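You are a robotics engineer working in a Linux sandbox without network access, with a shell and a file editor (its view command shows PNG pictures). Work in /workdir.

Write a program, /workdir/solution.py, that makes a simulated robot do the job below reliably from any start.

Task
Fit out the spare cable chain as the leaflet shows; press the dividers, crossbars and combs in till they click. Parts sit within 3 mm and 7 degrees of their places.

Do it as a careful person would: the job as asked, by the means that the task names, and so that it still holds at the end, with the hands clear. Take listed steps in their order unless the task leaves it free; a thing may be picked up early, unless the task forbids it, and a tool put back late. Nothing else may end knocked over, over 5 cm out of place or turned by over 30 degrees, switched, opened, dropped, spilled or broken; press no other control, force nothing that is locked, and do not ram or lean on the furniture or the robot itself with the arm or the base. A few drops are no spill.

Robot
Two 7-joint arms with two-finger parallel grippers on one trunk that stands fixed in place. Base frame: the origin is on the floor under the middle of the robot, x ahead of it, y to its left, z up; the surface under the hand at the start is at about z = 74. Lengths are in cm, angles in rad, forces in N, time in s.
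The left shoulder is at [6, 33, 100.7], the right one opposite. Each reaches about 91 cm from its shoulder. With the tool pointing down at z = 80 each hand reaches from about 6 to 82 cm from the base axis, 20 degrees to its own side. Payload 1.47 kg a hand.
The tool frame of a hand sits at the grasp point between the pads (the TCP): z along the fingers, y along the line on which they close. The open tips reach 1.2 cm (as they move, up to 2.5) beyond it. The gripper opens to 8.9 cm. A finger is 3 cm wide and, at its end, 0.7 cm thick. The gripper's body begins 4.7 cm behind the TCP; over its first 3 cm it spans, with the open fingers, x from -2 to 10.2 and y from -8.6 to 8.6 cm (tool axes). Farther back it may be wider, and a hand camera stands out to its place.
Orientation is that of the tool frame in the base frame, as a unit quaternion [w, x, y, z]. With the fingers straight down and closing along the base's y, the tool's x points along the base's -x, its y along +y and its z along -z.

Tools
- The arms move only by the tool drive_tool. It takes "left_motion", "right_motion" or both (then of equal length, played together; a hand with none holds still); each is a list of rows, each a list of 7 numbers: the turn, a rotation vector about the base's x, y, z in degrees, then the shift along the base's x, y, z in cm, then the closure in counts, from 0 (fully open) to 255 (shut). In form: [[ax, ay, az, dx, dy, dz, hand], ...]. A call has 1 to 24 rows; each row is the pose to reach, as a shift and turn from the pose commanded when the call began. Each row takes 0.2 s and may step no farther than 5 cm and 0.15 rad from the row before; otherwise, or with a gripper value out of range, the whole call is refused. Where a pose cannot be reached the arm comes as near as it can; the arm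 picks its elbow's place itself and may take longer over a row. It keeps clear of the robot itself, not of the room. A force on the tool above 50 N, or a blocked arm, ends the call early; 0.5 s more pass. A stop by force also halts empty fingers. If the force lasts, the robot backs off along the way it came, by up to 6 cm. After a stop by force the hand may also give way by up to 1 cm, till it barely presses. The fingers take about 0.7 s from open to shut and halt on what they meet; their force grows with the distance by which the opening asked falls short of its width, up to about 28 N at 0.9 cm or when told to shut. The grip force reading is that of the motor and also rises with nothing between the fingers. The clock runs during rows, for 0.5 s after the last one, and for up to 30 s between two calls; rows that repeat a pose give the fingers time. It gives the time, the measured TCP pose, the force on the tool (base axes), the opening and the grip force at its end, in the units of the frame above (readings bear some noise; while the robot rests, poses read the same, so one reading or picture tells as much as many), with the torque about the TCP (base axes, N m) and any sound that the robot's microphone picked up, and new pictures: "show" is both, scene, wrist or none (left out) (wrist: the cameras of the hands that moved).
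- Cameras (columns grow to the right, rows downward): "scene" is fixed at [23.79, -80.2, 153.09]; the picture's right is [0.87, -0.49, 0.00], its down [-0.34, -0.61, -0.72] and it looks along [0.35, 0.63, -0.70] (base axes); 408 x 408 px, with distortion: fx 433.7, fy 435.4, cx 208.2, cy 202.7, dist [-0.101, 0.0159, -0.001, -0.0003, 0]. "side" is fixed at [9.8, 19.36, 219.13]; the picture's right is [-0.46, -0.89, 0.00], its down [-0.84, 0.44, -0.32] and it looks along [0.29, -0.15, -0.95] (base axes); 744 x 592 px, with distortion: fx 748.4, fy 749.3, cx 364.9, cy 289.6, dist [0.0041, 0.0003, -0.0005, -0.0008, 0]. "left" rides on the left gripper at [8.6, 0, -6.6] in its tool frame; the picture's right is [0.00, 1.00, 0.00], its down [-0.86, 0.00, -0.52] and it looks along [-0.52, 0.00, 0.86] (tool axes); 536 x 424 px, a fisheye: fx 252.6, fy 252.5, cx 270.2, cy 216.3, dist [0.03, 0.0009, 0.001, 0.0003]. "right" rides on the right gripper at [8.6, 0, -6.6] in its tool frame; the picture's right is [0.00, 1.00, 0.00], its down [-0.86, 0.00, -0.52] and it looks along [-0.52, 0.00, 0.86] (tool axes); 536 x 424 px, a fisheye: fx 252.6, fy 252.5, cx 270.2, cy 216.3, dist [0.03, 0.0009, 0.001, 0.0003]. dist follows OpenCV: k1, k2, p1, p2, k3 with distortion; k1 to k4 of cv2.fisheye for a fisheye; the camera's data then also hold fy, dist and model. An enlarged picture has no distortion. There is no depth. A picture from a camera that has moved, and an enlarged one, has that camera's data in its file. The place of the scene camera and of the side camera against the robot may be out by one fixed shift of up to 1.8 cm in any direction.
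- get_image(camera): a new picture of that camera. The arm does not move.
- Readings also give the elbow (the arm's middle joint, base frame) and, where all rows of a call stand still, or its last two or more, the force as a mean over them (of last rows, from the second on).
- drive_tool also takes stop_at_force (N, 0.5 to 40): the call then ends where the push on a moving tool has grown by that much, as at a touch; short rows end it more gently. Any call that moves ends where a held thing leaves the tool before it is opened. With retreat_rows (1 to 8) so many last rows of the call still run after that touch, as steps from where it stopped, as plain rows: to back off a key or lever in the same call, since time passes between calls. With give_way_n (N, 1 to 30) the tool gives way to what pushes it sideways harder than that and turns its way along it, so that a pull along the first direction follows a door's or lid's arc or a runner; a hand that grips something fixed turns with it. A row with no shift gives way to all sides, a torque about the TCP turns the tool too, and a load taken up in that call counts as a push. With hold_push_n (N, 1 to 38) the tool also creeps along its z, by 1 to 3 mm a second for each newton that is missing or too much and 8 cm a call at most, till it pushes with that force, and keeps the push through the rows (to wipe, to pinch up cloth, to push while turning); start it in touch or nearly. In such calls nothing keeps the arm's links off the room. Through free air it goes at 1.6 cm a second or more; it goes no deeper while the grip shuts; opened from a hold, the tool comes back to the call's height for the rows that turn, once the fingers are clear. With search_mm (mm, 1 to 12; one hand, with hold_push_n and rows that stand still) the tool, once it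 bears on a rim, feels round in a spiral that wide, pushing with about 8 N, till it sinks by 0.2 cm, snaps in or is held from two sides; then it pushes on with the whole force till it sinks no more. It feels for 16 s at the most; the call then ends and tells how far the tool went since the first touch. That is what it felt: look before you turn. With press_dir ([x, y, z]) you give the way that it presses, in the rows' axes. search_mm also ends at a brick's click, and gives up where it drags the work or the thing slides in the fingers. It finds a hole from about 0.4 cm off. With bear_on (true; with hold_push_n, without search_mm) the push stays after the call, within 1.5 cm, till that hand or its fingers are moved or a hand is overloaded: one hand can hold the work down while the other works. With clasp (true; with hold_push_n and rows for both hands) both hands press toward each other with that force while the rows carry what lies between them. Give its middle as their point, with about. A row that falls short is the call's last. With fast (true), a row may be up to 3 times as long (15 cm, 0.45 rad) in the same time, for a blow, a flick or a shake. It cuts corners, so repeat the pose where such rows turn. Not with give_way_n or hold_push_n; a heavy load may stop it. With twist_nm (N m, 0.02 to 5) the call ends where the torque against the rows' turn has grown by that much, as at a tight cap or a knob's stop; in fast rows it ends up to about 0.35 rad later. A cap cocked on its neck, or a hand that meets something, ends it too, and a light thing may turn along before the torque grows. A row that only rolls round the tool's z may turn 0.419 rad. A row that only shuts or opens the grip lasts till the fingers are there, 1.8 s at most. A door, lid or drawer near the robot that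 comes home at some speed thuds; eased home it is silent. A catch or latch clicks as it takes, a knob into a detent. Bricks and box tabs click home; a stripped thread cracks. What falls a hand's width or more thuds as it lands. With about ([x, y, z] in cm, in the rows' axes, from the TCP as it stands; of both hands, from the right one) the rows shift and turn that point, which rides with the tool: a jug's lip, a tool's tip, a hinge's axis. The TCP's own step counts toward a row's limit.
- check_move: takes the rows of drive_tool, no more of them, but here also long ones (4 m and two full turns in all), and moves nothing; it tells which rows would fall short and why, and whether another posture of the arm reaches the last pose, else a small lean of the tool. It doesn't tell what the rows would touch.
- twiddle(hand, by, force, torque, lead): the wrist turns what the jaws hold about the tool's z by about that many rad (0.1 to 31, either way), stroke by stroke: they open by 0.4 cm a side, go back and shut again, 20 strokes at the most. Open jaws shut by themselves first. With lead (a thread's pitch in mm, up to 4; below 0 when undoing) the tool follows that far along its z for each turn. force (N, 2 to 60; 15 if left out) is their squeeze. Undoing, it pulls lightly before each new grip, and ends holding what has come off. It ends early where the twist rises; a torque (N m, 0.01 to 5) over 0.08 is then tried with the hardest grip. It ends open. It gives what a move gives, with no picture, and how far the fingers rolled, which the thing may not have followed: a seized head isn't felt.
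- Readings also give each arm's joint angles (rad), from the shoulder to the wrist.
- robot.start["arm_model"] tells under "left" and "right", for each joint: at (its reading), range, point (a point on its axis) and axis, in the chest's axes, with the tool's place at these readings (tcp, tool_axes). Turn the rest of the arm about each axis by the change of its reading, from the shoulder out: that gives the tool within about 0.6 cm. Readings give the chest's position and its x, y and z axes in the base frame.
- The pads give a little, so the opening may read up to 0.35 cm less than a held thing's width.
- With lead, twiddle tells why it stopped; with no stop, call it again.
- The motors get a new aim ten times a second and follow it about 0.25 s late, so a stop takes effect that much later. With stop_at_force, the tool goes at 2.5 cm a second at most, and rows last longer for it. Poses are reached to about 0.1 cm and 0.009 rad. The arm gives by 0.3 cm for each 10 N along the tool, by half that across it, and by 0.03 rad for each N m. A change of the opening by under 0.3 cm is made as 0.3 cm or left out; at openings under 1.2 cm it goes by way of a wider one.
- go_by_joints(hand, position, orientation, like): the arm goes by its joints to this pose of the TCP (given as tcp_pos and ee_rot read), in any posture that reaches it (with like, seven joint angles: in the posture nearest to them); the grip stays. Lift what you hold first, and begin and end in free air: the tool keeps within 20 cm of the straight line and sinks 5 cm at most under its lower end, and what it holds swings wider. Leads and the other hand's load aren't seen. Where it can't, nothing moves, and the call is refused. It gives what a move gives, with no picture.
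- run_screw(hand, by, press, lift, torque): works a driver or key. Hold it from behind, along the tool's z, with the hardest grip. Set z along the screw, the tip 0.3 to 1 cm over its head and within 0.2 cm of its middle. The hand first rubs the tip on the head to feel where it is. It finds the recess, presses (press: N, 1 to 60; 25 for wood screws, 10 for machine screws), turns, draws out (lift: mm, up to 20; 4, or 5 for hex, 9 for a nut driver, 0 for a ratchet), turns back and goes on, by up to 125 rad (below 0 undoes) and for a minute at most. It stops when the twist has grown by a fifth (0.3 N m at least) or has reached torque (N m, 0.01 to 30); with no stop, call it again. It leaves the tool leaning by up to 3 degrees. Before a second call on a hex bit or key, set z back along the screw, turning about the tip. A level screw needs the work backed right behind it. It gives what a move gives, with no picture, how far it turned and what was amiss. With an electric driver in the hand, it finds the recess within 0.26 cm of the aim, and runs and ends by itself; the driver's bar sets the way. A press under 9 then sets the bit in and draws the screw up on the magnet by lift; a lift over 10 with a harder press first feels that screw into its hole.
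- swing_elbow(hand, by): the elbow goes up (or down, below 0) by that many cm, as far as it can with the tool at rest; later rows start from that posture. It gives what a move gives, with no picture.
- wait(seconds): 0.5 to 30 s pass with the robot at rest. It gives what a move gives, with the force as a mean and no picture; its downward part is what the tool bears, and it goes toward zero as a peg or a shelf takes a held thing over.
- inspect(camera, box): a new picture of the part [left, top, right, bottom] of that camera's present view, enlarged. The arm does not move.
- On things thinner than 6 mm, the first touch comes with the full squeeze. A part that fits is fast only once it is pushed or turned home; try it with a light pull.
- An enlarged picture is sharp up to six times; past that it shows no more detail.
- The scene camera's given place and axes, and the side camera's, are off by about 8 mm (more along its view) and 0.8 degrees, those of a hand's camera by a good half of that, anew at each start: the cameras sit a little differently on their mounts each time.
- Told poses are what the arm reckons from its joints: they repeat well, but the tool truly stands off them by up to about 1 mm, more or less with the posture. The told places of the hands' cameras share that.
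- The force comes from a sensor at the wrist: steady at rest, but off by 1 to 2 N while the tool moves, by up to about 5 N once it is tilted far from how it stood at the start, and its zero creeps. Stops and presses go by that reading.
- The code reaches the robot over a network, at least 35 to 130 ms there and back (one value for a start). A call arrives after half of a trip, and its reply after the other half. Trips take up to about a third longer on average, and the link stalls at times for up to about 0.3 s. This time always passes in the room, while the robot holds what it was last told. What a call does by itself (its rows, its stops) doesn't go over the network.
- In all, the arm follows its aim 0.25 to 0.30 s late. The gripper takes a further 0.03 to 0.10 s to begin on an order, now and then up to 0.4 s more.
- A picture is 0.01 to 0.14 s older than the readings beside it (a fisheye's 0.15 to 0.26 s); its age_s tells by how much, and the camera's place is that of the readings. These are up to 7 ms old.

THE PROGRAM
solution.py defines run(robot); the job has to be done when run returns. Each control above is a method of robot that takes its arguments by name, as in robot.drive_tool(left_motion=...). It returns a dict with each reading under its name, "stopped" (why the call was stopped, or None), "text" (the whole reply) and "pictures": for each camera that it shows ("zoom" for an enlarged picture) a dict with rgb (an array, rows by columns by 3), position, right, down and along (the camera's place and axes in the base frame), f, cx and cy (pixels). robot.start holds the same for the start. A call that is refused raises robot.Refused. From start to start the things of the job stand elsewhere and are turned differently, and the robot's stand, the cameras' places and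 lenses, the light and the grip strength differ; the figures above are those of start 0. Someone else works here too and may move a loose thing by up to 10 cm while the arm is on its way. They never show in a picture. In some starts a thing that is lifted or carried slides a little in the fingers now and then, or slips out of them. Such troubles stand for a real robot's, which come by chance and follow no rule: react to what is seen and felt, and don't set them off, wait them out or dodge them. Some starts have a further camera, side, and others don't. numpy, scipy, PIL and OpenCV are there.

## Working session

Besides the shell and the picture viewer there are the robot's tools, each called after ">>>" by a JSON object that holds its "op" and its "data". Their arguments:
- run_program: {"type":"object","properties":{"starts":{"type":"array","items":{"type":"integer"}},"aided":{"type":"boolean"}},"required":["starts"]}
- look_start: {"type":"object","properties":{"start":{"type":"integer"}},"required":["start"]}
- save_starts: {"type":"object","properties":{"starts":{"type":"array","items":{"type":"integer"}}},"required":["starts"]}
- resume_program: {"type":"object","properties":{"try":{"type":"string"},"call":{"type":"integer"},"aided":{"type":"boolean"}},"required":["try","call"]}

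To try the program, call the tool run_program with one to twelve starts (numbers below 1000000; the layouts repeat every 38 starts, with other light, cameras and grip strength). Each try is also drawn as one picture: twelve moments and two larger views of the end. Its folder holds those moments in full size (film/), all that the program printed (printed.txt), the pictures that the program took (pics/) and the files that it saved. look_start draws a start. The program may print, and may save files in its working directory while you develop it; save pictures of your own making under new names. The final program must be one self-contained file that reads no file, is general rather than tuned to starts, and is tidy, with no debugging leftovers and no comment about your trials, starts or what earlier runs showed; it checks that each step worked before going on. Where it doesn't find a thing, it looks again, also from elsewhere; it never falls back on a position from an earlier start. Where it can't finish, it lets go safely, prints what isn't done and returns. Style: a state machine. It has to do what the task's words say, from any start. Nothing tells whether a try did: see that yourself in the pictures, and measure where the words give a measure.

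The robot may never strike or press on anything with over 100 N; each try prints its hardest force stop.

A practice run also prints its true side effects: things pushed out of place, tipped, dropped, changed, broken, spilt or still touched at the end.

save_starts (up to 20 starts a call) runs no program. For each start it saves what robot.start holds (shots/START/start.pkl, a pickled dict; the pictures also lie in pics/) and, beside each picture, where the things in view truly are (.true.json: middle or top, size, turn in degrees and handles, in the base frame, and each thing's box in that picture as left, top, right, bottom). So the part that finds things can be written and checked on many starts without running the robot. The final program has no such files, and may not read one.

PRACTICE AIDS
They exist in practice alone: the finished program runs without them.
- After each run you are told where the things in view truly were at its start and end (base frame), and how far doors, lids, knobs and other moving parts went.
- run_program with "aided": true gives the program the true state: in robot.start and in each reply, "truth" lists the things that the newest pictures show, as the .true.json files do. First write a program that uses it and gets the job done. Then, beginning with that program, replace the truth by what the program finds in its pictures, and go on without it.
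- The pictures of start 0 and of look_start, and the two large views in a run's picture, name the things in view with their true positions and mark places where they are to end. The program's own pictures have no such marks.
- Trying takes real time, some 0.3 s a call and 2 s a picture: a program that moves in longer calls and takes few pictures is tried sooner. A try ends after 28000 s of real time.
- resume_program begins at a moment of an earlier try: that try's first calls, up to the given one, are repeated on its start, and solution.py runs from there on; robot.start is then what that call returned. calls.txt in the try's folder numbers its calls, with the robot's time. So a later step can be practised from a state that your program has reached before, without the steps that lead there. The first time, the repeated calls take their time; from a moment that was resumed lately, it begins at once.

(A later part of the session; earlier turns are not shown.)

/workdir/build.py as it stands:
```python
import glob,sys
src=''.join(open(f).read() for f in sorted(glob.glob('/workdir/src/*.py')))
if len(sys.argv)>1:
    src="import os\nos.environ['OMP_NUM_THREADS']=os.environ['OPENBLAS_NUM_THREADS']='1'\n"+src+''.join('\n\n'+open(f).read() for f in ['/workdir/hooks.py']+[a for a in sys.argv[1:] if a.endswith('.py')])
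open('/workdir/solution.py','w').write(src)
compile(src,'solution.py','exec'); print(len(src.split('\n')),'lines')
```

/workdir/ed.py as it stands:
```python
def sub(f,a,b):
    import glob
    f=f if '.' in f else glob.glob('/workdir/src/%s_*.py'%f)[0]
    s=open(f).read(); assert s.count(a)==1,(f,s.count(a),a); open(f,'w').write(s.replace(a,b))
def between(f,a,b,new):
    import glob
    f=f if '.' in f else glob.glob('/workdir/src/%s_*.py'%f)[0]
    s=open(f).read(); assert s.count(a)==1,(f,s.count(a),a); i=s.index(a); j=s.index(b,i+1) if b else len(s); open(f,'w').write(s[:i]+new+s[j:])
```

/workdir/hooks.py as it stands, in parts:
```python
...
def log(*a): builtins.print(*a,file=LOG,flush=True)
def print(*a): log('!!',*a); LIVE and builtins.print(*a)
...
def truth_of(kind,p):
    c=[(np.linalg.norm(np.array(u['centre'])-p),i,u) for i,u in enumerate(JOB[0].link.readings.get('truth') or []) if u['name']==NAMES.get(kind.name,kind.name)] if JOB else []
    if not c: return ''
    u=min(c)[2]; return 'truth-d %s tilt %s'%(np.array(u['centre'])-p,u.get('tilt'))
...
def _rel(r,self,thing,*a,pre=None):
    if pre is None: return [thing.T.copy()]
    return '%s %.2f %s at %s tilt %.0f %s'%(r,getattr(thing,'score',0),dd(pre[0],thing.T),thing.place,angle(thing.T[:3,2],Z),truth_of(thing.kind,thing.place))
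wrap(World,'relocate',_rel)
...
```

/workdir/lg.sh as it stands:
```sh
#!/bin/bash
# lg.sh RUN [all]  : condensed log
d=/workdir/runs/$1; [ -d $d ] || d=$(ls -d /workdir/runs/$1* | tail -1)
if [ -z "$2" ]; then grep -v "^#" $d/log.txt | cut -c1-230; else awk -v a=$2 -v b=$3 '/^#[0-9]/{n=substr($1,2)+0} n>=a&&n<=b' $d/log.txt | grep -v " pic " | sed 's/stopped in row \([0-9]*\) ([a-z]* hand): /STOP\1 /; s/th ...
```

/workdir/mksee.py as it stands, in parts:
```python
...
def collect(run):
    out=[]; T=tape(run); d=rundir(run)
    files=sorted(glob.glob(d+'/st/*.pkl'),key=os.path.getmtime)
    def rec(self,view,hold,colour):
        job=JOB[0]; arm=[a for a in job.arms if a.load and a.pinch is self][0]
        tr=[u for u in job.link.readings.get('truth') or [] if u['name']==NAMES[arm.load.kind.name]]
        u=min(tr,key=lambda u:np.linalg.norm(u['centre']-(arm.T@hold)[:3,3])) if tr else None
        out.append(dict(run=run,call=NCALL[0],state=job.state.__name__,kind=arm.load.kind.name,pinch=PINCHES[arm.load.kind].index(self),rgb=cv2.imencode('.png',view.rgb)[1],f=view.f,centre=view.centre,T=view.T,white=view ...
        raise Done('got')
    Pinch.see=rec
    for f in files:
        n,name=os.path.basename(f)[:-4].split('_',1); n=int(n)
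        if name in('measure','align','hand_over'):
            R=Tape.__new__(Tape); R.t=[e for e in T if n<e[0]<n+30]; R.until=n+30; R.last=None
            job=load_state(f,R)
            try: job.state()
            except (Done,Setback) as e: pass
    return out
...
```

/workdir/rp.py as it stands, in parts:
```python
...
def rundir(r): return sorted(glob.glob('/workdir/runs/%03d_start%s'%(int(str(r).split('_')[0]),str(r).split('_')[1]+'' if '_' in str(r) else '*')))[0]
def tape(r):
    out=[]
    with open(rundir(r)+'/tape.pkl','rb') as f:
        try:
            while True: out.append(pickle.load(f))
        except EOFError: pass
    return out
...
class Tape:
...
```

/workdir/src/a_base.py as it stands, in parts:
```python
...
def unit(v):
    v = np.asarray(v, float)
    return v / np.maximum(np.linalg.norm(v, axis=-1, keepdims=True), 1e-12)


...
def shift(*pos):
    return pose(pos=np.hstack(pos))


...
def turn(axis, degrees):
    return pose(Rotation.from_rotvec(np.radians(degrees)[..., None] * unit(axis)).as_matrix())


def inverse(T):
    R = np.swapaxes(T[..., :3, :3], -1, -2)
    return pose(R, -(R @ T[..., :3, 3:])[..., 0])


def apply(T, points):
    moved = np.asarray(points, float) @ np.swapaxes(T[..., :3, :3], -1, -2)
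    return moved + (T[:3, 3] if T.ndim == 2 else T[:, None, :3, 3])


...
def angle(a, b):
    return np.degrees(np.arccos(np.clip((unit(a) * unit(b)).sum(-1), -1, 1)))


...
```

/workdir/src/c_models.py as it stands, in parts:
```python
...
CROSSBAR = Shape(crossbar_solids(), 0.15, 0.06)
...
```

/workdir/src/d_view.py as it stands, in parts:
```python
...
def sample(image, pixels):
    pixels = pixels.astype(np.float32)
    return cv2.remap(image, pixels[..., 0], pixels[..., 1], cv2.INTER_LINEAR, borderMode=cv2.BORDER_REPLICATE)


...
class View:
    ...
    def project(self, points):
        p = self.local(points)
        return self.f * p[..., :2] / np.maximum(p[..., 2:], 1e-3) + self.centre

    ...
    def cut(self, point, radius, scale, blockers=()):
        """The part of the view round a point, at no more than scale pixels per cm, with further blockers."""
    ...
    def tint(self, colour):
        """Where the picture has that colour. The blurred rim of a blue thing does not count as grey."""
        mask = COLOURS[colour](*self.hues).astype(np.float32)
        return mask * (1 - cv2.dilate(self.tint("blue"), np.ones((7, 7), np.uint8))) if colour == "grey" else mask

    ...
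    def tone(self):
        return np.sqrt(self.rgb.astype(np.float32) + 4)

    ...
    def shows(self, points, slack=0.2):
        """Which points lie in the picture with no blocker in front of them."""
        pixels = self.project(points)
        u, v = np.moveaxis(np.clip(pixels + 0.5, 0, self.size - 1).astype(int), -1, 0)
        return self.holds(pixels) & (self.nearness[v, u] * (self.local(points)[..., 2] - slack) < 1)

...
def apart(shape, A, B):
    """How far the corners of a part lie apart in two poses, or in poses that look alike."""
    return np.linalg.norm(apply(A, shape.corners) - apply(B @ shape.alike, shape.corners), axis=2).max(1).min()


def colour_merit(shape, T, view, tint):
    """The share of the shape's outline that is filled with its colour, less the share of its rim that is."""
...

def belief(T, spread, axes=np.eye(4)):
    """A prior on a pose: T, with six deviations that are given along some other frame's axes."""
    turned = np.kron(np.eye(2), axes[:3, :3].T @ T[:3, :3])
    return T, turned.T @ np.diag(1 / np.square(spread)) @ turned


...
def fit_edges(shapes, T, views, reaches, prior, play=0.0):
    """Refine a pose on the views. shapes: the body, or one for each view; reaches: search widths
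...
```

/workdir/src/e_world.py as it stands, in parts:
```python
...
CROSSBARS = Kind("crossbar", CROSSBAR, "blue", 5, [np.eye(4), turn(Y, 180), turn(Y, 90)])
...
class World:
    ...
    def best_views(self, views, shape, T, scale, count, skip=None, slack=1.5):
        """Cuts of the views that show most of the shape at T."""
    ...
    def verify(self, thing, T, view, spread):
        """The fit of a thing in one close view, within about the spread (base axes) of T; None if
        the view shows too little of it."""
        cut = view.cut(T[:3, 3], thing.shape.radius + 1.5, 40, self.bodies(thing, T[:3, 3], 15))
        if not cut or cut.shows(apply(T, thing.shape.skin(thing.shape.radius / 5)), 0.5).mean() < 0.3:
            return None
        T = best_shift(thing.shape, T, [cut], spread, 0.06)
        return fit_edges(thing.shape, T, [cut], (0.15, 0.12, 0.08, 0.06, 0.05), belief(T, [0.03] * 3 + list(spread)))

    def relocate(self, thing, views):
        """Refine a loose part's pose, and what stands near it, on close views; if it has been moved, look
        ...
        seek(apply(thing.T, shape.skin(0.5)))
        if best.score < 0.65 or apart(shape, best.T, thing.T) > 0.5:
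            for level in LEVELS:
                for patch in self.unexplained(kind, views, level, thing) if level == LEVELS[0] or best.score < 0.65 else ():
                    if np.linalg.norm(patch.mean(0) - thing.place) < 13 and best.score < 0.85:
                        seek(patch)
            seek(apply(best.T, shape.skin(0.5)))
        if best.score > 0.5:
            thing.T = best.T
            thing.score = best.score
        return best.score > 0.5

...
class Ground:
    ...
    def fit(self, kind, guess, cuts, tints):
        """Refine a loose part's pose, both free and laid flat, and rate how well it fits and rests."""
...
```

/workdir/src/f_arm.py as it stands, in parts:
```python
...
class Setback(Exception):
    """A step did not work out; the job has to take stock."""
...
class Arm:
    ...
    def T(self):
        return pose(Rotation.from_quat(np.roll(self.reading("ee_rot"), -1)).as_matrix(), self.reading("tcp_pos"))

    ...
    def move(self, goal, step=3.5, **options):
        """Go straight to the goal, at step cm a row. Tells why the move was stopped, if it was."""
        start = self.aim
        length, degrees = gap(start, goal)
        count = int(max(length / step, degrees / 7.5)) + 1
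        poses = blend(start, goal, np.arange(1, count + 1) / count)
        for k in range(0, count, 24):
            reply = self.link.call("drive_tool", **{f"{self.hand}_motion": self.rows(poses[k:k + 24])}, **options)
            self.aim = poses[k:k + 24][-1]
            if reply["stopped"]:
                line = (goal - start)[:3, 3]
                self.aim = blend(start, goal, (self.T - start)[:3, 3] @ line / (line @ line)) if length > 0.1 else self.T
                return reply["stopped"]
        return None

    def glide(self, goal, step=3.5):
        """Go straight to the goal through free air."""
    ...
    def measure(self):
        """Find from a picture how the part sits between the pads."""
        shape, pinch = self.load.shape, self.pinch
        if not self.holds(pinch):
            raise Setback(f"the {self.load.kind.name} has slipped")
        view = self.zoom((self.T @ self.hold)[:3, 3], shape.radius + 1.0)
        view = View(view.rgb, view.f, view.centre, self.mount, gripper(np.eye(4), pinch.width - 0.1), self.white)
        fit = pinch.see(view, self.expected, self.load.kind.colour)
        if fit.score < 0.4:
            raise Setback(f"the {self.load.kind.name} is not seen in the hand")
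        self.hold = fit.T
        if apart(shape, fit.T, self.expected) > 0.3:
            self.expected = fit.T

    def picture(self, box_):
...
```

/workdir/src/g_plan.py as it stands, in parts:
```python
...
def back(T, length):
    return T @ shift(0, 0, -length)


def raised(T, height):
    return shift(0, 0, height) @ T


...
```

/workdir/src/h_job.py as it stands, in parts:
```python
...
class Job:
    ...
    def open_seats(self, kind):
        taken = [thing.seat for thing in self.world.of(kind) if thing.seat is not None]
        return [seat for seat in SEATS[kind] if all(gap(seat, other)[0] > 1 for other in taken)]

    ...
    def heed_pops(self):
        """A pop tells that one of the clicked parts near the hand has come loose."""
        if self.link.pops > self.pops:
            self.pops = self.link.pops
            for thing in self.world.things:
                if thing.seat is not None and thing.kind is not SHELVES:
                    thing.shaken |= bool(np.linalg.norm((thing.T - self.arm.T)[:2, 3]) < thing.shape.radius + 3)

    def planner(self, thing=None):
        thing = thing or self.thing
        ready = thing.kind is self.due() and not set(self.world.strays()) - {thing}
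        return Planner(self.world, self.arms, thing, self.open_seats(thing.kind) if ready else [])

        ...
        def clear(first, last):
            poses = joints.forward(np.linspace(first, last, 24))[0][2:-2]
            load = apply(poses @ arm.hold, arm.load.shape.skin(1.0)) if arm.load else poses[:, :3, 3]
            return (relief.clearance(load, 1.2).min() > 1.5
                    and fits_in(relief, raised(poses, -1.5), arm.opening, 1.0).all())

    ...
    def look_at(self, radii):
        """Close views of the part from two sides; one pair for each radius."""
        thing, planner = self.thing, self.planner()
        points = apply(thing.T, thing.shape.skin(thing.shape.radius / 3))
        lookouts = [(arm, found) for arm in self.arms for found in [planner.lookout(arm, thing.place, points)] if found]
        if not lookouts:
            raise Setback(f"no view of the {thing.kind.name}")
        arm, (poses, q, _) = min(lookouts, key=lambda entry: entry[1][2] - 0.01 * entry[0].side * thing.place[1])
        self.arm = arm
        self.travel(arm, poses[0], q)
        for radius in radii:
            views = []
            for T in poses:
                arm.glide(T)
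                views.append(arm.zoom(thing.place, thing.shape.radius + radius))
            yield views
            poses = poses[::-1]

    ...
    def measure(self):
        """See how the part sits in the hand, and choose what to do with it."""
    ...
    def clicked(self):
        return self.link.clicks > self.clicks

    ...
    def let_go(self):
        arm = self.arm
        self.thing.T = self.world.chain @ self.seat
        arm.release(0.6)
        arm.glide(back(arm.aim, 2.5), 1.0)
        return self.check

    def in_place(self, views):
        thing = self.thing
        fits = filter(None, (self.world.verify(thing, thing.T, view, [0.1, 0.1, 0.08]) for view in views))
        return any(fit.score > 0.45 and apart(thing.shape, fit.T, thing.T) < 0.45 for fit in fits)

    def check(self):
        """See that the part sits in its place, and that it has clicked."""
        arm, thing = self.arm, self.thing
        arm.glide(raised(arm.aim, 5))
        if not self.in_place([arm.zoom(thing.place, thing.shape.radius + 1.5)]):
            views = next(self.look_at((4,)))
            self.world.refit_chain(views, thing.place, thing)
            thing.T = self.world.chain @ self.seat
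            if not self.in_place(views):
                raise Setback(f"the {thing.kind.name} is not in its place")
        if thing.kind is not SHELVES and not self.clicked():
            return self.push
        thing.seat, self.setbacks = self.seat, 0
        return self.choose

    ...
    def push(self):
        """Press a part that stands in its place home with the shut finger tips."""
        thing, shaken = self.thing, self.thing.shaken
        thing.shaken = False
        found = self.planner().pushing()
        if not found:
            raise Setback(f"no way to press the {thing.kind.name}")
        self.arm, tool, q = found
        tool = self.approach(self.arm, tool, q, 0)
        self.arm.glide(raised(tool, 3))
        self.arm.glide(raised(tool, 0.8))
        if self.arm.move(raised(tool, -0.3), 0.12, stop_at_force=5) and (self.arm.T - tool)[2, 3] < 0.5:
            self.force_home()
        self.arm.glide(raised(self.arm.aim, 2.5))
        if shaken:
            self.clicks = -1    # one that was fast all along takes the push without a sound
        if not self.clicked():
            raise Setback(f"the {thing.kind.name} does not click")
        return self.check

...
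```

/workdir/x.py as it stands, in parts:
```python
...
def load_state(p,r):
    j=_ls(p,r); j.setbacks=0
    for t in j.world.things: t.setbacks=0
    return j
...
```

```bash
cd /workdir && ./lg.sh 038 1192 1300 | cut -c1-250
```

```text
#1193 1496 drive r 1  [60.57, 23.52, 80.2] F [0.6, -0.9, 1.9] w 0.0 20.7  stops so far: 1, the hardest at 50 N
#1194 1497 drive r 1  [60.33, 23.4, 79.64] F [0.4, -1.1, 1.1] w 0.0 20.5  stops so far: 1, the hardest at 50 N
#1195 1500 drive r 11 {sf: 5} [60.37, 23.47, 78.44] F [0.5, -1.0, 1.2] w 0.0 20.5  stops so far: 1, the hardest at 50 N
== press comb call 1195 cpu 1 setbacks 0
#1196 1501 drive r 1  [60.19, 23.16, 77.75] F [0.2, -1.2, 1.2] w 0.0 20.4  stops so far: 1, the hardest at 50 N
#1197 1502 drive r 1  [60.18, 23.17, 77.75] F [1.3, -1.0, 3.8] w 0.0 20.0  stops so far: 1, the hardest at 50 N
== let_go comb call 1197 cpu 1 setbacks 0
#1198 1503 drive r 2  [60.11, 23.16, 77.78] F [0.6, -1.5, 4.8] w 0.6 0.1  stops so far: 1, the hardest at 50 N
#1199 1504 drive r 3  [58.82, 23.16, 79.61] F [0.4, -1.2, 1.3] w 0.6 0.0  stops so far: 1, the hardest at 50 N
#1200 1505 drive r 1  [58.96, 23.2, 79.93] F [0.1, -0.6, 1.1] w 0.6 0.0  stops so far: 1, the hardest at 50 N
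== check comb call 1200 cpu 1 setbacks 0
#1201 1506 drive r 2  [58.94, 23.13, 84.93] F [0.4, -0.8, 1.1] w 0.6 0.1  stops so far: 1, the hardest at 50 N
#1202 wait stops so far: 1, the hardest at 50 N
    verify 0.51 n213 d[-0.07  0.17 -0.  ] r[ 0.2 -0.1  0.1] truth-d [10.23 -7.53 -1.84] tilt 90 (0.1s)
== push comb call 1203 cpu 1 setbacks 0
#1204 1508 drive r 2  [57.91, 22.1, 88.94] F [0.4, -1.2, 0.7] w 0.6 0.1  stops so far: 1, the hardest at 50 N
#1205 1511 go_by r 0  [35.96, -40.04, 99.99] F [0.1, -0.6, 1.0] w 0.6 0.0  stops so far: 1, the hardest at 50 N
#1206 1514 go_by l 0  [61.28, 23.52, 89.79] F [-0.1, 0.3, 0.1] w 4.8 0.0  stops so far: 1, the hardest at 50 N
#1207 1516 drive l 2  [61.35, 23.48, 89.8] F [-0.3, 0.3, 0.0] w 0.0 21.3  stops so far: 1, the hardest at 50 N
#1208 1517 drive l 1  [61.36, 23.48, 89.8] F [-0.2, 0.4, 0.0] w 0.0 21.7  stops so far: 1, the hardest at 50 N
#1209 wait stops so far: 1, the hardest at 50 N
    verify 0.38 n275 d[-0.18 -0.18  0.06] r[ 0.1 -0.   0. ] truth-d [10.34 -7.18 -1.9 ] tilt 90 (0.1s)
!! push: the comb does not lie as it did
== recover comb call 1210 cpu 1 setbacks 1
== locate comb call 1210 cpu 1 setbacks 1
#1211 1521 go_by l 0  [54.0, 28.06, 93.89] F [0.1, 0.5, 0.0] w 0.0 21.3  stops so far: 1, the hardest at 50 N
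#1212 1522 drive l 1  [54.02, 27.98, 93.86] F [0.0, 0.3, 0.0] w 0.0 21.1  stops so far: 1, the hardest at 50 N
#1213 wait stops so far: 1, the hardest at 50 N
#1215 1524 drive l 3  [54.08, 18.98, 93.9] F [0.1, 0.3, -0.4] w 0.0 21.8  stops so far: 1, the hardest at 50 N
#1216 wait stops so far: 1, the hardest at 50 N
    refit_chain True 0.75 n698 moved [0.14 0.24 0.  ] now [61.49  4.95 74.  ] r[-0. -0.  0.] (0.2s)
    relocate True 0.86 d[10.12 -7.38 -1.85] r[-70.1 -68.1  68.2] at [71.46 16.08 74.59] tilt 90 truth-d [0.04 0.02 0.01] tilt 90 (1.1s)
== locate comb call 1217 cpu 3 setbacks 1.25
#1218 1528 go_by l 0  [64.14, 20.73, 92.02] F [-0.2, 0.3, -0.4] w 0.0 22.0  stops so far: 1, the hardest at 50 N
#1219 1529 drive l 1  [64.14, 20.6, 91.99] F [-0.2, 0.3, -0.2] w 0.0 21.6  stops so far: 1, the hardest at 50 N
#1220 wait stops so far: 1, the hardest at 50 N
#1222 1531 drive l 3  [64.23, 11.64, 92.03] F [-0.4, 0.2, 0.0] w 0.0 21.2  stops so far: 1, the hardest at 50 N
#1223 wait stops so far: 1, the hardest at 50 N
    refit_chain True 0.78 n608 moved [-0.02 -0.01 -0.02] now [61.47  4.93 73.98] r[-0.  0.  0.] (0.1s)
    relocate True 0.79 d[-0.05 -0.04 -0.  ] r[ 0.   0.  -0.1] at [71.41 16.03 74.59] tilt 90 truth-d [0.09 0.07 0.01] tilt 90 (0.4s)
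== decide comb call 1224 cpu 3 setbacks 1.25
    pick None (0.6s)
    nudge ('cost 4.2', 'left', array([ 0., 10.]), 'tilt 12', 'moves', array([0.4, 9.7]), 'turn 2') (1.2s)
== nudge comb call 1224 cpu 5 setbacks 1.25
#1225 1536 go_by l 0  [69.32, 10.1, 88.91] F [-0.4, 0.5, 0.1] w 0.0 22.2  stops so far: 1, the hardest at 50 N
#1226 1537 drive l 2  [69.36, 10.16, 89.04] F [-0.3, 0.2, -0.1] w 0.0 21.9  stops so far: 1, the hardest at 50 N
#1227 1538 drive l 1  [69.3, 10.16, 85.46] F [-0.3, 0.5, -0.6] w 0.0 20.9  stops so far: 1, the hardest at 50 N
#1228 wait stops so far: 1, the hardest at 50 N
    verify 0.76 n254 d[ 0.04  0.02 -0.01] r[ 0.  -0.1  0. ] truth-d [0.05 0.05 0.02] tilt 90 (0.0s)
#1230 1540 drive l 2  [70.6, 10.42, 79.68] F [0.3, 0.4, -0.4] w 0.0 22.1  stops so far: 1, the hardest at 50 N
#1231 1543 drive l 10 {sf: 4} [71.16, 10.51, 76.94] F [-0.2, 0.3, -0.1] w 0.0 21.9  stops so far: 1, the hardest at 50 N
#1232 1544 drive l 5 {sf: 3} [71.14, 10.55, 76.76] F [-0.2, 0.2, 0.2] w 0.0 21.2 STOP4 force stops so far: 1, the hardest at 50 N
#1233 1545 drive l 1  [71.14, 10.55, 76.76] F [-0.3, 0.2, 0.1] w 0.0 21.7  stops so far: 1, the hardest at 50 N
#1234 1551 drive l 24 {sf: 6} [71.19, 20.03, 76.8] F [-0.1, 0.2, -0.1] w 0.0 21.9  stops so far: 1, the hardest at 50 N
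#1235 1552 drive l 2 {sf: 6} [71.2, 20.82, 76.81] F [0.0, 0.2, -0.3] w 0.0 21.5  stops so far: 1, the hardest at 50 N
#1236 1552 drive l 1  [71.27, 20.53, 76.91] F [-0.2, 0.3, 0.0] w 0.0 21.9  stops so far: 1, the hardest at 50 N
#1237 1553 drive l 2  [70.32, 20.34, 80.78] F [0.4, 0.8, 0.2] w 0.0 22.0  stops so far: 1, the hardest at 50 N
== locate comb call 1237 cpu 5 setbacks 1.75
#1238 1555 drive l 3  [70.3, 20.31, 88.92] F [0.1, 0.4, -0.3] w 0.0 21.7  stops so far: 1, the hardest at 50 N
#1239 1556 drive l 1  [70.37, 20.4, 89.03] F [0.0, 0.2, 0.2] w 0.0 21.3  stops so far: 1, the hardest at 50 N
#1240 1557 go_by l 0  [64.51, 30.54, 92.07] F [0.1, -0.1, 0.2] w 0.0 21.6  stops so far: 1, the hardest at 50 N
#1241 1558 drive l 1  [64.51, 30.52, 92.04] F [-0.1, 0.1, 0.1] w 0.0 22.0  stops so far: 1, the hardest at 50 N
#1242 wait stops so far: 1, the hardest at 50 N
#1244 1561 drive l 3  [64.6, 21.58, 92.13] F [-0.2, 0.2, 0.1] w 0.0 21.3  stops so far: 1, the hardest at 50 N
#1245 wait stops so far: 1, the hardest at 50 N
    refit_chain True 0.78 n411 moved [-0.   -0.04  0.  ] now [61.42  4.92 73.99] r[-0.   0.  -0.1] (0.1s)
    relocate True 0.87 d[ 0.03 -0.04  0.01] r[0.  0.  0.3] at [71.86 25.93 74.6 ] tilt 90 truth-d [0.04 0.07 0.  ] tilt 90 (0.4s)
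== decide comb call 1246 cpu 6 setbacks 1.75
    pick left pass pinch2 cost 8.1 gap 1.3 tilt 0 bite 0.93 (2.4s)
== pick comb call 1246 cpu 8 setbacks 1.75
#1247 1568 go_by l 0  [71.87, 30.7, 89.0] F [-0.2, 0.2, 0.0] w 0.0 21.4  stops so far: 1, the hardest at 50 N
#1248 1569 drive l 2  [71.87, 30.7, 88.99] F [-0.2, 0.2, -0.1] w 4.56 0.1  stops so far: 1, the hardest at 50 N
#1249 1571 drive l 1  [71.95, 30.68, 85.79] F [0.0, 0.3, -0.3] w 4.56 0.1  stops so far: 1, the hardest at 50 N
#1250 1572 drive l 1  [71.73, 30.87, 85.42] F [0.1, 0.3, -0.6] w 4.56 0.1  stops so far: 1, the hardest at 50 N
#1251 wait stops so far: 1, the hardest at 50 N
    verify 0.90 n215 d[ 0.07 -0.01 -0.01] r[-0.1 -0.2  0.1] truth-d [-0.03  0.08  0.01] tilt 90 (0.0s)
#1253 1575 drive l 2  [71.85, 30.69, 79.59] F [0.2, -0.2, 0.0] w 4.56 0.2  stops so far: 1, the hardest at 50 N
#1254 1578 drive l 11 {sf: 5} [71.86, 30.74, 76.62] F [-0.4, 0.3, 0.0] w 4.56 0.1  stops so far: 1, the hardest at 50 N
#1255 1579 drive l 2  [71.85, 30.75, 76.62] F [-0.4, 0.2, 0.0] w 3.2 27.7  stops so far: 1, the hardest at 50 N
#1256 1581 drive l 9 {sf: 12} [71.84, 30.7, 80.63] F [-0.2, 0.2, -0.6] w 3.2 27.6  stops so far: 1, the hardest at 50 N
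#1257 1583 drive l 3  [71.86, 30.69, 88.97] F [-0.1, 0.2, -0.6] w 3.2 28.1  stops so far: 1, the hardest at 50 N
== measure comb call 1257 cpu 8 setbacks 1.75
#1258 wait stops so far: 1, the hardest at 50 N
    see 0.93 n185 d[-0.01 -0.05 -0.01] r[ 0.2 -0.  -0.4] hold [-4.81  0.31  2.02] truth-d [ 0.02  0.04 -0.04] tilt 90 (0.1s)
== lay comb call 1259 cpu 9 setbacks 1.75
#1260 1588 go_by l 0  [44.4, -2.16, 88.99] F [-0.1, 0.3, -0.3] w 3.2 28.4  stops so far: 1, the hardest at 50 N
#1261 1589 drive l 4  [44.22, -2.25, 77.83] F [-0.2, 0.1, -0.5] w 3.2 27.6  stops so far: 1, the hardest at 50 N
#1262 1590 drive l 1  [44.29, -2.11, 77.94] F [-0.2, 0.0, -0.4] w 3.2 27.7  stops so far: 1, the hardest at 50 N
#1263 1592 drive l 9 {sf: 4} [44.35, -2.08, 76.65] F [-0.2, 0.3, -0.3] w 3.2 28.0  stops so far: 1, the hardest at 50 N
#1264 1594 drive l 2  [44.35, -2.05, 76.64] F [-0.2, 0.2, 0.0] w 4.2 0.0  stops so far: 1, the hardest at 50 N
#1265 1595 drive l 2  [44.23, -2.16, 80.47] F [-0.5, 0.2, -0.5] w 4.2 0.1  stops so far: 1, the hardest at 50 N
== locate comb call 1265 cpu 9 setbacks 2.25
#1266 1596 drive l 3  [44.3, -2.17, 88.98] F [-0.5, 0.5, -0.1] w 4.2 0.1  stops so far: 1, the hardest at 50 N
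#1267 1598 go_by l 0  [35.95, 40.04, 100.02] F [-0.8, 0.2, 0.0] w 4.2 0.0  stops so far: 1, the hardest at 50 N
#1268 1600 go_by r 0  [32.15, -1.66, 91.48] F [0.1, -1.0, 1.1] w 0.6 0.1  stops so far: 1, the hardest at 50 N
#1269 1600 drive r 1  [32.16, -1.68, 91.5] F [0.1, -0.7, 1.2] w 0.6 0.1  stops so far: 1, the hardest at 50 N
#1270 wait stops so far: 1, the hardest at 50 N
#1272 1603 drive r 3  [38.53, -8.05, 91.46] F [0.3, -0.6, 1.2] w 0.6 0.0  stops so far: 1, the hardest at 50 N
#1273 wait stops so far: 1, the hardest at 50 N
    relocate True 0.81 d[-0.02 -0.09 -0.04] r[ 0.1 -0.  -0.3] at [40.04  0.01 74.56] tilt 90 truth-d [0.06 0.09 0.04] tilt 90 (0.3s)
== decide comb call 1274 cpu 9 setbacks 2.25
    pick right pass pinch1 cost 4.1 gap 1.3 tilt 0 bite 0.63 (5.8s)
== pick comb call 1274 cpu 15 setbacks 2.25
#1275 1612 go_by r 0  [42.8, -1.55, 88.97] F [0.0, -1.0, 1.1] w 0.6 0.1  stops so far: 1, the hardest at 50 N
#1276 1614 drive r 2  [42.78, -1.56, 88.97] F [0.2, -0.5, 1.3] w 5.12 0.1  stops so far: 1, the hardest at 50 N
#1277 1615 drive r 1  [42.73, -1.53, 85.75] F [0.4, -0.6, 1.4] w 5.12 0.0  stops so far: 1, the hardest at 50 N
#1278 wait stops so far: 1, the hardest at 50 N
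    verify 0.86 n236 d[ 0.05  0.08 -0.07] r[-0.3  0.1 -0.1] truth-d [0.01 0.01 0.11] tilt 90 (0.0s)
#1280 1617 drive r 2  [42.88, -1.47, 79.63] F [0.4, -0.5, 1.3] w 5.12 0.1  stops so far: 1, the hardest at 50 N
#1281 1620 drive r 11 {sf: 5} [42.78, -1.5, 76.57] F [0.2, -0.3, 1.4] w 5.12 0.0  stops so far: 1, the hardest at 50 N
#1282 1621 drive r 2  [42.79, -1.49, 76.58] F [0.0, -0.6, 1.2] w 3.8 27.3  stops so far: 1, the hardest at 50 N
#1283 1623 drive r 9 {sf: 12} [42.76, -1.49, 80.61] F [0.3, -0.8, 0.7] w 3.8 27.9  stops so far: 1, the hardest at 50 N
#1284 1624 drive r 3  [42.79, -1.5, 88.95] F [0.1, -0.5, 0.7] w 3.8 27.7  stops so far: 1, the hardest at 50 N
== measure comb call 1284 cpu 15 setbacks 2.25
#1285 wait stops so far: 1, the hardest at 50 N
    see 0.90 n200 d[0.01 0.01 0.04] r[-0.1 -0.  -0.5] hold [-3.12  0.    2.11] truth-d [0.01 0.05 0.13] tilt 90 (0.1s)
== hand_over comb call 1286 cpu 16 setbacks 2.25
#1287 1629 go_by r 0  [54.52, -2.08, 93.87] F [0.1, -0.4, 0.9] w 3.8 27.4  stops so far: 1, the hardest at 50 N
#1288 wait stops so far: 1, the hardest at 50 N
    see 0.86 n199 d[0.   0.01 0.03] r[-0.  -0.  -0.4] hold [-3.12  0.    2.1 ] truth-d [-0.06  0.11  0.09] tilt 43 (0.1s)
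#1290 1631 drive l 2  [36.04, 40.0, 100.01] F [-0.2, 0.2, 0.0] w 2.2 0.1  stops so far: 1, the hardest at 50 N
#1291 1635 go_by l 0  [49.77, 14.62, 98.26] F [-0.4, -0.1, 0.1] w 2.2 0.0  stops so far: 1, the hardest at 50 N
#1292 1637 drive l 3  [50.06, 5.38, 96.9] F [0.0, 0.1, 0.2] w 2.2 0.0  stops so far: 1, the hardest at 50 N
#1293 1638 drive l 1  [50.13, 5.11, 96.91] F [0.0, -0.2, 0.3] w 2.2 0.1  stops so far: 1, the hardest at 50 N
#1294 wait stops so far: 1, the hardest at 50 N
#1296 1640 drive l 1  [50.66, 3.75, 95.76] F [-0.3, 0.3, 0.3] w 2.2 0.0  stops so far: 1, the hardest at 50 N
#1297 1641 drive l 1  [50.55, 3.85, 95.54] F [0.0, -0.3, 0.3] w 2.2 0.0  stops so far: 1, the hardest at 50 N
#1298 1644 drive l 11 {sf: 5} [51.37, 1.68, 93.63] F [-0.2, -0.1, 0.2] w 2.2 0.1  stops so far: 1, the hardest at 50 N
#1299 1646 drive l 2  [51.36, 1.68, 93.62] F [-0.3, -0.5, 0.3] w 1.2 27.8  stops so far: 1, the hardest at 50 N
#1300 1647 drive r 2  [54.49, -2.06, 93.88] F [0.1, -0.4, 1.4] w 4.8 0.0  stops so far: 1, the hardest at 50 N
```

```bash
cd /workdir && python - <<'E'
from ed import *
sub('d','''def belief(T''','''def ridges(T, views):
    """How plainly the views show lugs on the face of a crossbar that is turned to them: the sharpest
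    change of shade there. None if they do not show it."""
    found = []
    for view, end in itertools.product(views, (-1, 1)):
        sight = apply(inverse(T), view.eye) - [0, 4.65 * end, 0.35]
        spots = np.meshgrid(np.linspace(-0.5, 0.5, 7), end * np.arange(3.6, 5.5, 0.05), 0.7 * (sight[2] > 0))
        spots = apply(T, np.stack(spots, -1)[:, :, 0].reshape(-1, 3)).reshape(-1, 7, 3)
        if abs(unit(sight)[2]) > 0.45 and view.shows(spots, 1.2).all():
            shade = np.log(sample(view.tone[..., 2], view.project(spots)).mean(1))
            found.append(np.abs(ndimage.gaussian_filter1d(shade, 1.5, order=2, mode="nearest")).max())
    return found


def belief(T''')
E
python build.py dev
cat > t20.py <<'E'
# stats: lugs test on crossbars, colour merit in verify
exec(open('rp.py').read())
import io
runs=[os.path.basename(d).replace('start','') for d in sorted(glob.glob('runs/02[68]_*')+glob.glob('runs/036_*')) if os.path.exists(d+'/tape.pkl')]
_tape=tape; TC={}
def tape(r):
    if r not in TC: TC.clear(); TC[r]=_tape(r)
    return TC[r]
def tilt(job,p):
    s=truth_of(CROSSBARS,p); return s.split()[-1] if s else '?'
for r in runs[int(sys.argv[1])::2]:
    LOG=io.StringIO()
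    for f in sorted(glob.glob(rundir(r)+'/st/*.pkl')):
        n,name=os.path.basename(f)[:-4].split('_',1); n=int(n); FITS.clear()
        if name not in ('measure','locate','check','align'): continue
        job=load_state(f,Tape(r,n,9999)); t=job.thing
        try:
            if name=='check':
                job.check(); v=[x for x in FITS if x[1]=='verify'][0][2]; c=v.views[0]
                builtins.print('V',r,n,t.kind.name,'%.2f %.2f'%(v.score,colour_merit(t.shape,v.T,c,c.tint(t.kind.colour))),flush=True)
            if t.kind is not CROSSBARS: continue
            if name=='measure':
                job.arm.measure(); v=FITS[-1][2]; T=v.T; views=v.views; place=(job.arm.T@T)[:3,3]; W=job.arm.T@T
            elif name=='locate':
                views=next(job.look_at((5,))); job.world.relocate(t,views); W=T=t.T; place=t.place; views=job.world.best_views(views,t.shape,T,30,2,t)
            else: continue
            builtins.print('R',r,n,name,'believed lugs',int(apply(inverse(T),views[0].eye)[2]<0),'tilt %.0f'%angle(W[:3,2],Z),tilt(job,place),(1000*np.array(ridges(T,views))).round(1),flush=True)
        except (Done,Setback,IndexError) as e: pass
E
(python t20.py 0 > /tmp/a0 & python t20.py 1 > /tmp/a1; wait); cat /tmp/a0 /tmp/a1 > /tmp/a; grep -c . /tmp/a; python - <<'E'
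import numpy as np,collections
V=collections.defaultdict(list)
for l in open('/tmp/a'):
    w=l.split()
    if w[0]=='V': V[w[3]].append((float(w[4]),float(w[5])))
for k,v in V.items(): print(k,len(v),np.percentile(v,[0,5,50],axis=0).round(2).tolist())
R=[]
for l in open('/tmp/a'):
    if l[0]=='R':
        v=[float(x) for x in l[l.index('[')+1:l.index(']')].split()]; R.append((np.median(v) if v else -1,l.strip()))
R.sort(); print(len(R),sum(r[0]<0 for r in R)); print(np.percentile([r[0] for r in R if r[0]>=0],[10,50,80,90]))
for r in R[-32:]: print(r[1])
print([r[1] for r in R[:-32] if 'lugs 1' in r[1] and r[0]>=0])
E
```

```text
2523 lines
719
divider 121 [[0.79, 0.26], [0.84, 0.37], [0.88, 0.6]]
shelf 58 [[0.92, 0.92], [0.94, 0.93], [0.97, 0.96]]
crossbar 143 [[0.69, 0.8], [0.8, 0.92], [0.9, 0.97]]
comb 53 [[0.8, 0.79], [0.82, 0.81], [0.89, 0.89]]
344 3
[0.6  0.9  1.25 1.45]
R 028_28 653 measure believed lugs 0 tilt 0 0 [1.6 1.3]
R 028_3 502 measure believed lugs 0 tilt 0 0 [1.6 1.3]
R 026_31 621 measure believed lugs 0 tilt 0 0 [1.3 1.7]
R 028_23 923 measure believed lugs 0 tilt 30 32 [1.5]
R 028_32 552 measure believed lugs 0 tilt 0 0 [1.3 1.8]
R 026_22 509 measure believed lugs 0 tilt 0 0 [2.  1.2]
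R 028_14 744 measure believed lugs 0 tilt 29 29 [1.6]
R 028_32 593 measure believed lugs 0 tilt 0 0 [1.9 1.3]
R 036_38 976 measure believed lugs 0 tilt 30 29 [1.7]
R 028_26 635 measure believed lugs 0 tilt 1 0 [2.2 1.2]
R 028_30 523 measure believed lugs 0 tilt 0 0 [2.3 1.2]
R 028_30 480 measure believed lugs 0 tilt 0 0 [1.1 2.5]
R 036_38 959 measure believed lugs 0 tilt 1 0 [2.6 1.2]
R 026_25 552 measure believed lugs 0 tilt 0 0 [2.  1.9]
R 026_5 472 measure believed lugs 0 tilt 0 0 [2.  2.1]
R 026_29 613 measure believed lugs 0 tilt 1 0 [0.5 3.7]
R 026_5 599 measure believed lugs 0 tilt 0 0 [2.4 1.8]
R 036_37 1155 measure believed lugs 0 tilt 84 82 [1.3 4.5]
R 026_9 827 measure believed lugs 1 tilt 176 180 [15.  26.8]
R 026_9 809 locate believed lugs 1 tilt 180 180 [34.4 16.  23.  21.9]
R 028_23 812 locate believed lugs 0 tilt 3 0 [20.4 28.3]
R 036_37 853 locate believed lugs 0 tilt 31 150 [23.  26.9 20.1 29.5]
R 036_37 1004 locate believed lugs 0 tilt 0 ? [27.5 22.7 35.5 26.2]
R 036_37 1021 measure believed lugs 0 tilt 0 180 [27.9 25.9]
R 036_37 942 locate believed lugs 0 tilt 0 ? [28.4 24.  28.4 25.5]
R 036_37 860 locate believed lugs 0 tilt 31 150 [26.7 28.4 20.6 30.5]
R 036_37 1116 locate believed lugs 1 tilt 180 ? [28.6 24.3 33.6 27.3]
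R 036_37 1136 measure believed lugs 1 tilt 178 180 [28.1]
R 036_37 959 measure believed lugs 0 tilt 1 180 [37.9 24.5]
R 026_21 721 measure believed lugs 0 tilt 90 90 [17.9 47.8]
R 028_23 840 locate believed lugs 1 tilt 179 0 [38.6 34.6]
R 036_37 897 measure believed lugs 0 tilt 43 137 [42.4 37.4]
['R 026_21 704 measure believed lugs 1 tilt 179 0 [1.7 0.9]']
```

```bash
cd /workdir && python - <<'E'
from ed import *
between('d','def ridges(T','def belief(T','''def face_up(shape, T, views):
    """The pose T; for a crossbar turned over if the face that the views show is ridged where it
    should be plain, or plain where its lugs should be."""
    votes = []
    for view, end in itertools.product(views if shape is CROSSBAR else (), (-1, 1)):
        sight = unit(apply(inverse(T), view.eye) - [0, 4.65 * end, 0.35])
        spots = np.meshgrid(np.linspace(-0.5, 0.5, 7), end * np.arange(3.6, 5.5, 0.05), 0.7 * (sight[2] > 0))
        spots = apply(T, np.stack(spots, -1)[:, :, 0])
        if abs(sight[2]) > 0.45 and view.shows(spots, 1.2).all():
            shade = np.log(sample(view.tone[..., 2], view.project(spots)).mean(1))
            ridged = np.abs(ndimage.gaussian_filter1d(shade, 1.5, order=2, mode="nearest")).max() > 0.008
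            votes.append(ridged == (sight[2] > 0))
    return T @ shift(0, 0, 0.7) @ turn(Y, 180) if sum(votes) > len(votes) / 2 else T


''')
sub('f','''        self.hold = fit.T
        if apart(shape, fit.T, self.expected) > 0.3:
            self.expected = fit.T
''','''        self.hold = face_up(shape, fit.T, [view])
        if apart(shape, self.hold, self.expected) > 0.3:
            self.expected = self.hold
''')
sub('e','''            thing.T = best.T
            thing.score''','''            thing.T = face_up(shape, best.T, self.best_views(views, shape, best.T, 30, 2, thing))
            thing.score''')
sub('e','''        return fit_edges(thing.shape, T, [cut], (0.15, 0.12, 0.08, 0.06, 0.05), belief(T, [0.03] * 3 + list(spread)))
''','''        fit = fit_edges(thing.shape, T, [cut], (0.15, 0.12, 0.08, 0.06, 0.05), belief(T, [0.03] * 3 + list(spread)))
        fit.score = 0.8 * fit.score + 0.2 * colour_merit(thing.shape, fit.T, cut, cut.tint(thing.kind.colour))
        return fit
''')
sub('h',"return any(fit.score > 0.45 and apart","return any(fit.score > 0.55 and apart")
# slips during guarded moves
sub('f','''            if reply["stopped"]:
                line =''','''            if "left the tool" in (reply["stopped"] or ""):
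                raise Setback(f"the {self.hand} hand has lost what it held")
            if reply["stopped"]:
                line =''')
# a part that has clicked in, but was not ticked off
sub('h','''        thing, planner = self.thing, self.planner()
        for burden in''','''        thing, planner = self.thing, self.planner()
        if self.clicked() and any(seat is self.seat for seat in self.open_seats(thing.kind)):
            if apart(thing.shape, thing.T, self.world.chain @ self.seat) < 0.6:
                return self.check
        for burden in''')
sub('h','''        arm.glide(back(arm.aim, 2.5), 1.0)
        return self.check
''','''        arm.glide(back(arm.aim, 2.5), 1.0)
        arm.glide(raised(arm.aim, 5))
        return self.check
''')
sub('h','''        arm.glide(raised(arm.aim, 5))
        if not self.in_place([arm''','''        if not self.in_place([arm''')
sub('h','''        self.arm.glide(raised(self.arm.aim, 2.5))
''','''        self.arm.glide(raised(self.arm.aim, 7.5))
''')
sub('h','''        thing.seat, self.setbacks = self.seat, 0
''','''        thing.seat, self.setbacks, self.clicks = self.seat, 0, self.link.clicks
''')
sub('h','''        if self.clicked() and any(seat is self.seat for seat in self.open_seats(thing.kind)):
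            if apart(thing.shape, thing.T, self.world.chain @ self.seat) < 0.6:
                return self.check
''','''        if self.clicked() and apart(thing.shape, thing.T, self.world.chain @ self.seat) < 0.6:
            return self.check
''')
sub('h','''            self.pops = self.link.pops
''','''            self.pops, self.clicks = self.link.pops, self.link.clicks
''')
E
sed -n '/def meeting/,/def passing(/p' src/g_plan.py
```

```text
    def meeting(self, arm, grasp, taking):
        """Where the part changes hands: its pose, and the joint angles of giver and taker."""
        taker = self.other(arm)
        across = unit(grasp[:3, 2] - taking[:3, 2]) * -arm.side
        between = grasp[:3, 2] + taking[:3, 2]
        between = between if np.linalg.norm(between) > 0.2 else -(grasp[:3, 0] + 0.5 * taking[:3, 0])
        own = frame(between - (between @ across) * across, across)
        turns = turn(Y, np.array([180, 160, 140, 120, 200, 100, 70, 40, 0, -40, -80, -120])) @ inverse(own)
        parts = np.concatenate([shift(x, 0, SAFE + 3) @ turns for x in (44, 52)])
        giving = np.stack([parts @ grasp, back(parts @ grasp, 7)], 1)
        taken = np.stack([back(parts @ taking, 7), parts @ taking], 1)
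        (q_giver, strain_giver), (q_taker, strain_taker) = arm.joints.postures(giving), taker.joints.postures(taken)
        costs = strain_giver + strain_taker
        for tools in (*giving.transpose(1, 0, 2, 3), *taken.transpose(1, 0, 2, 3)):
            costs[~fits_in(self.relief, raised(tools, -2.5), 5.0, 1.0)] = np.inf
        k = costs.argmin()
        return (parts[k], q_giver[k], q_taker[k]) if np.isfinite(costs[k]) else None

    def passing(self, arm, pinch, grasp, least=0.3):
```

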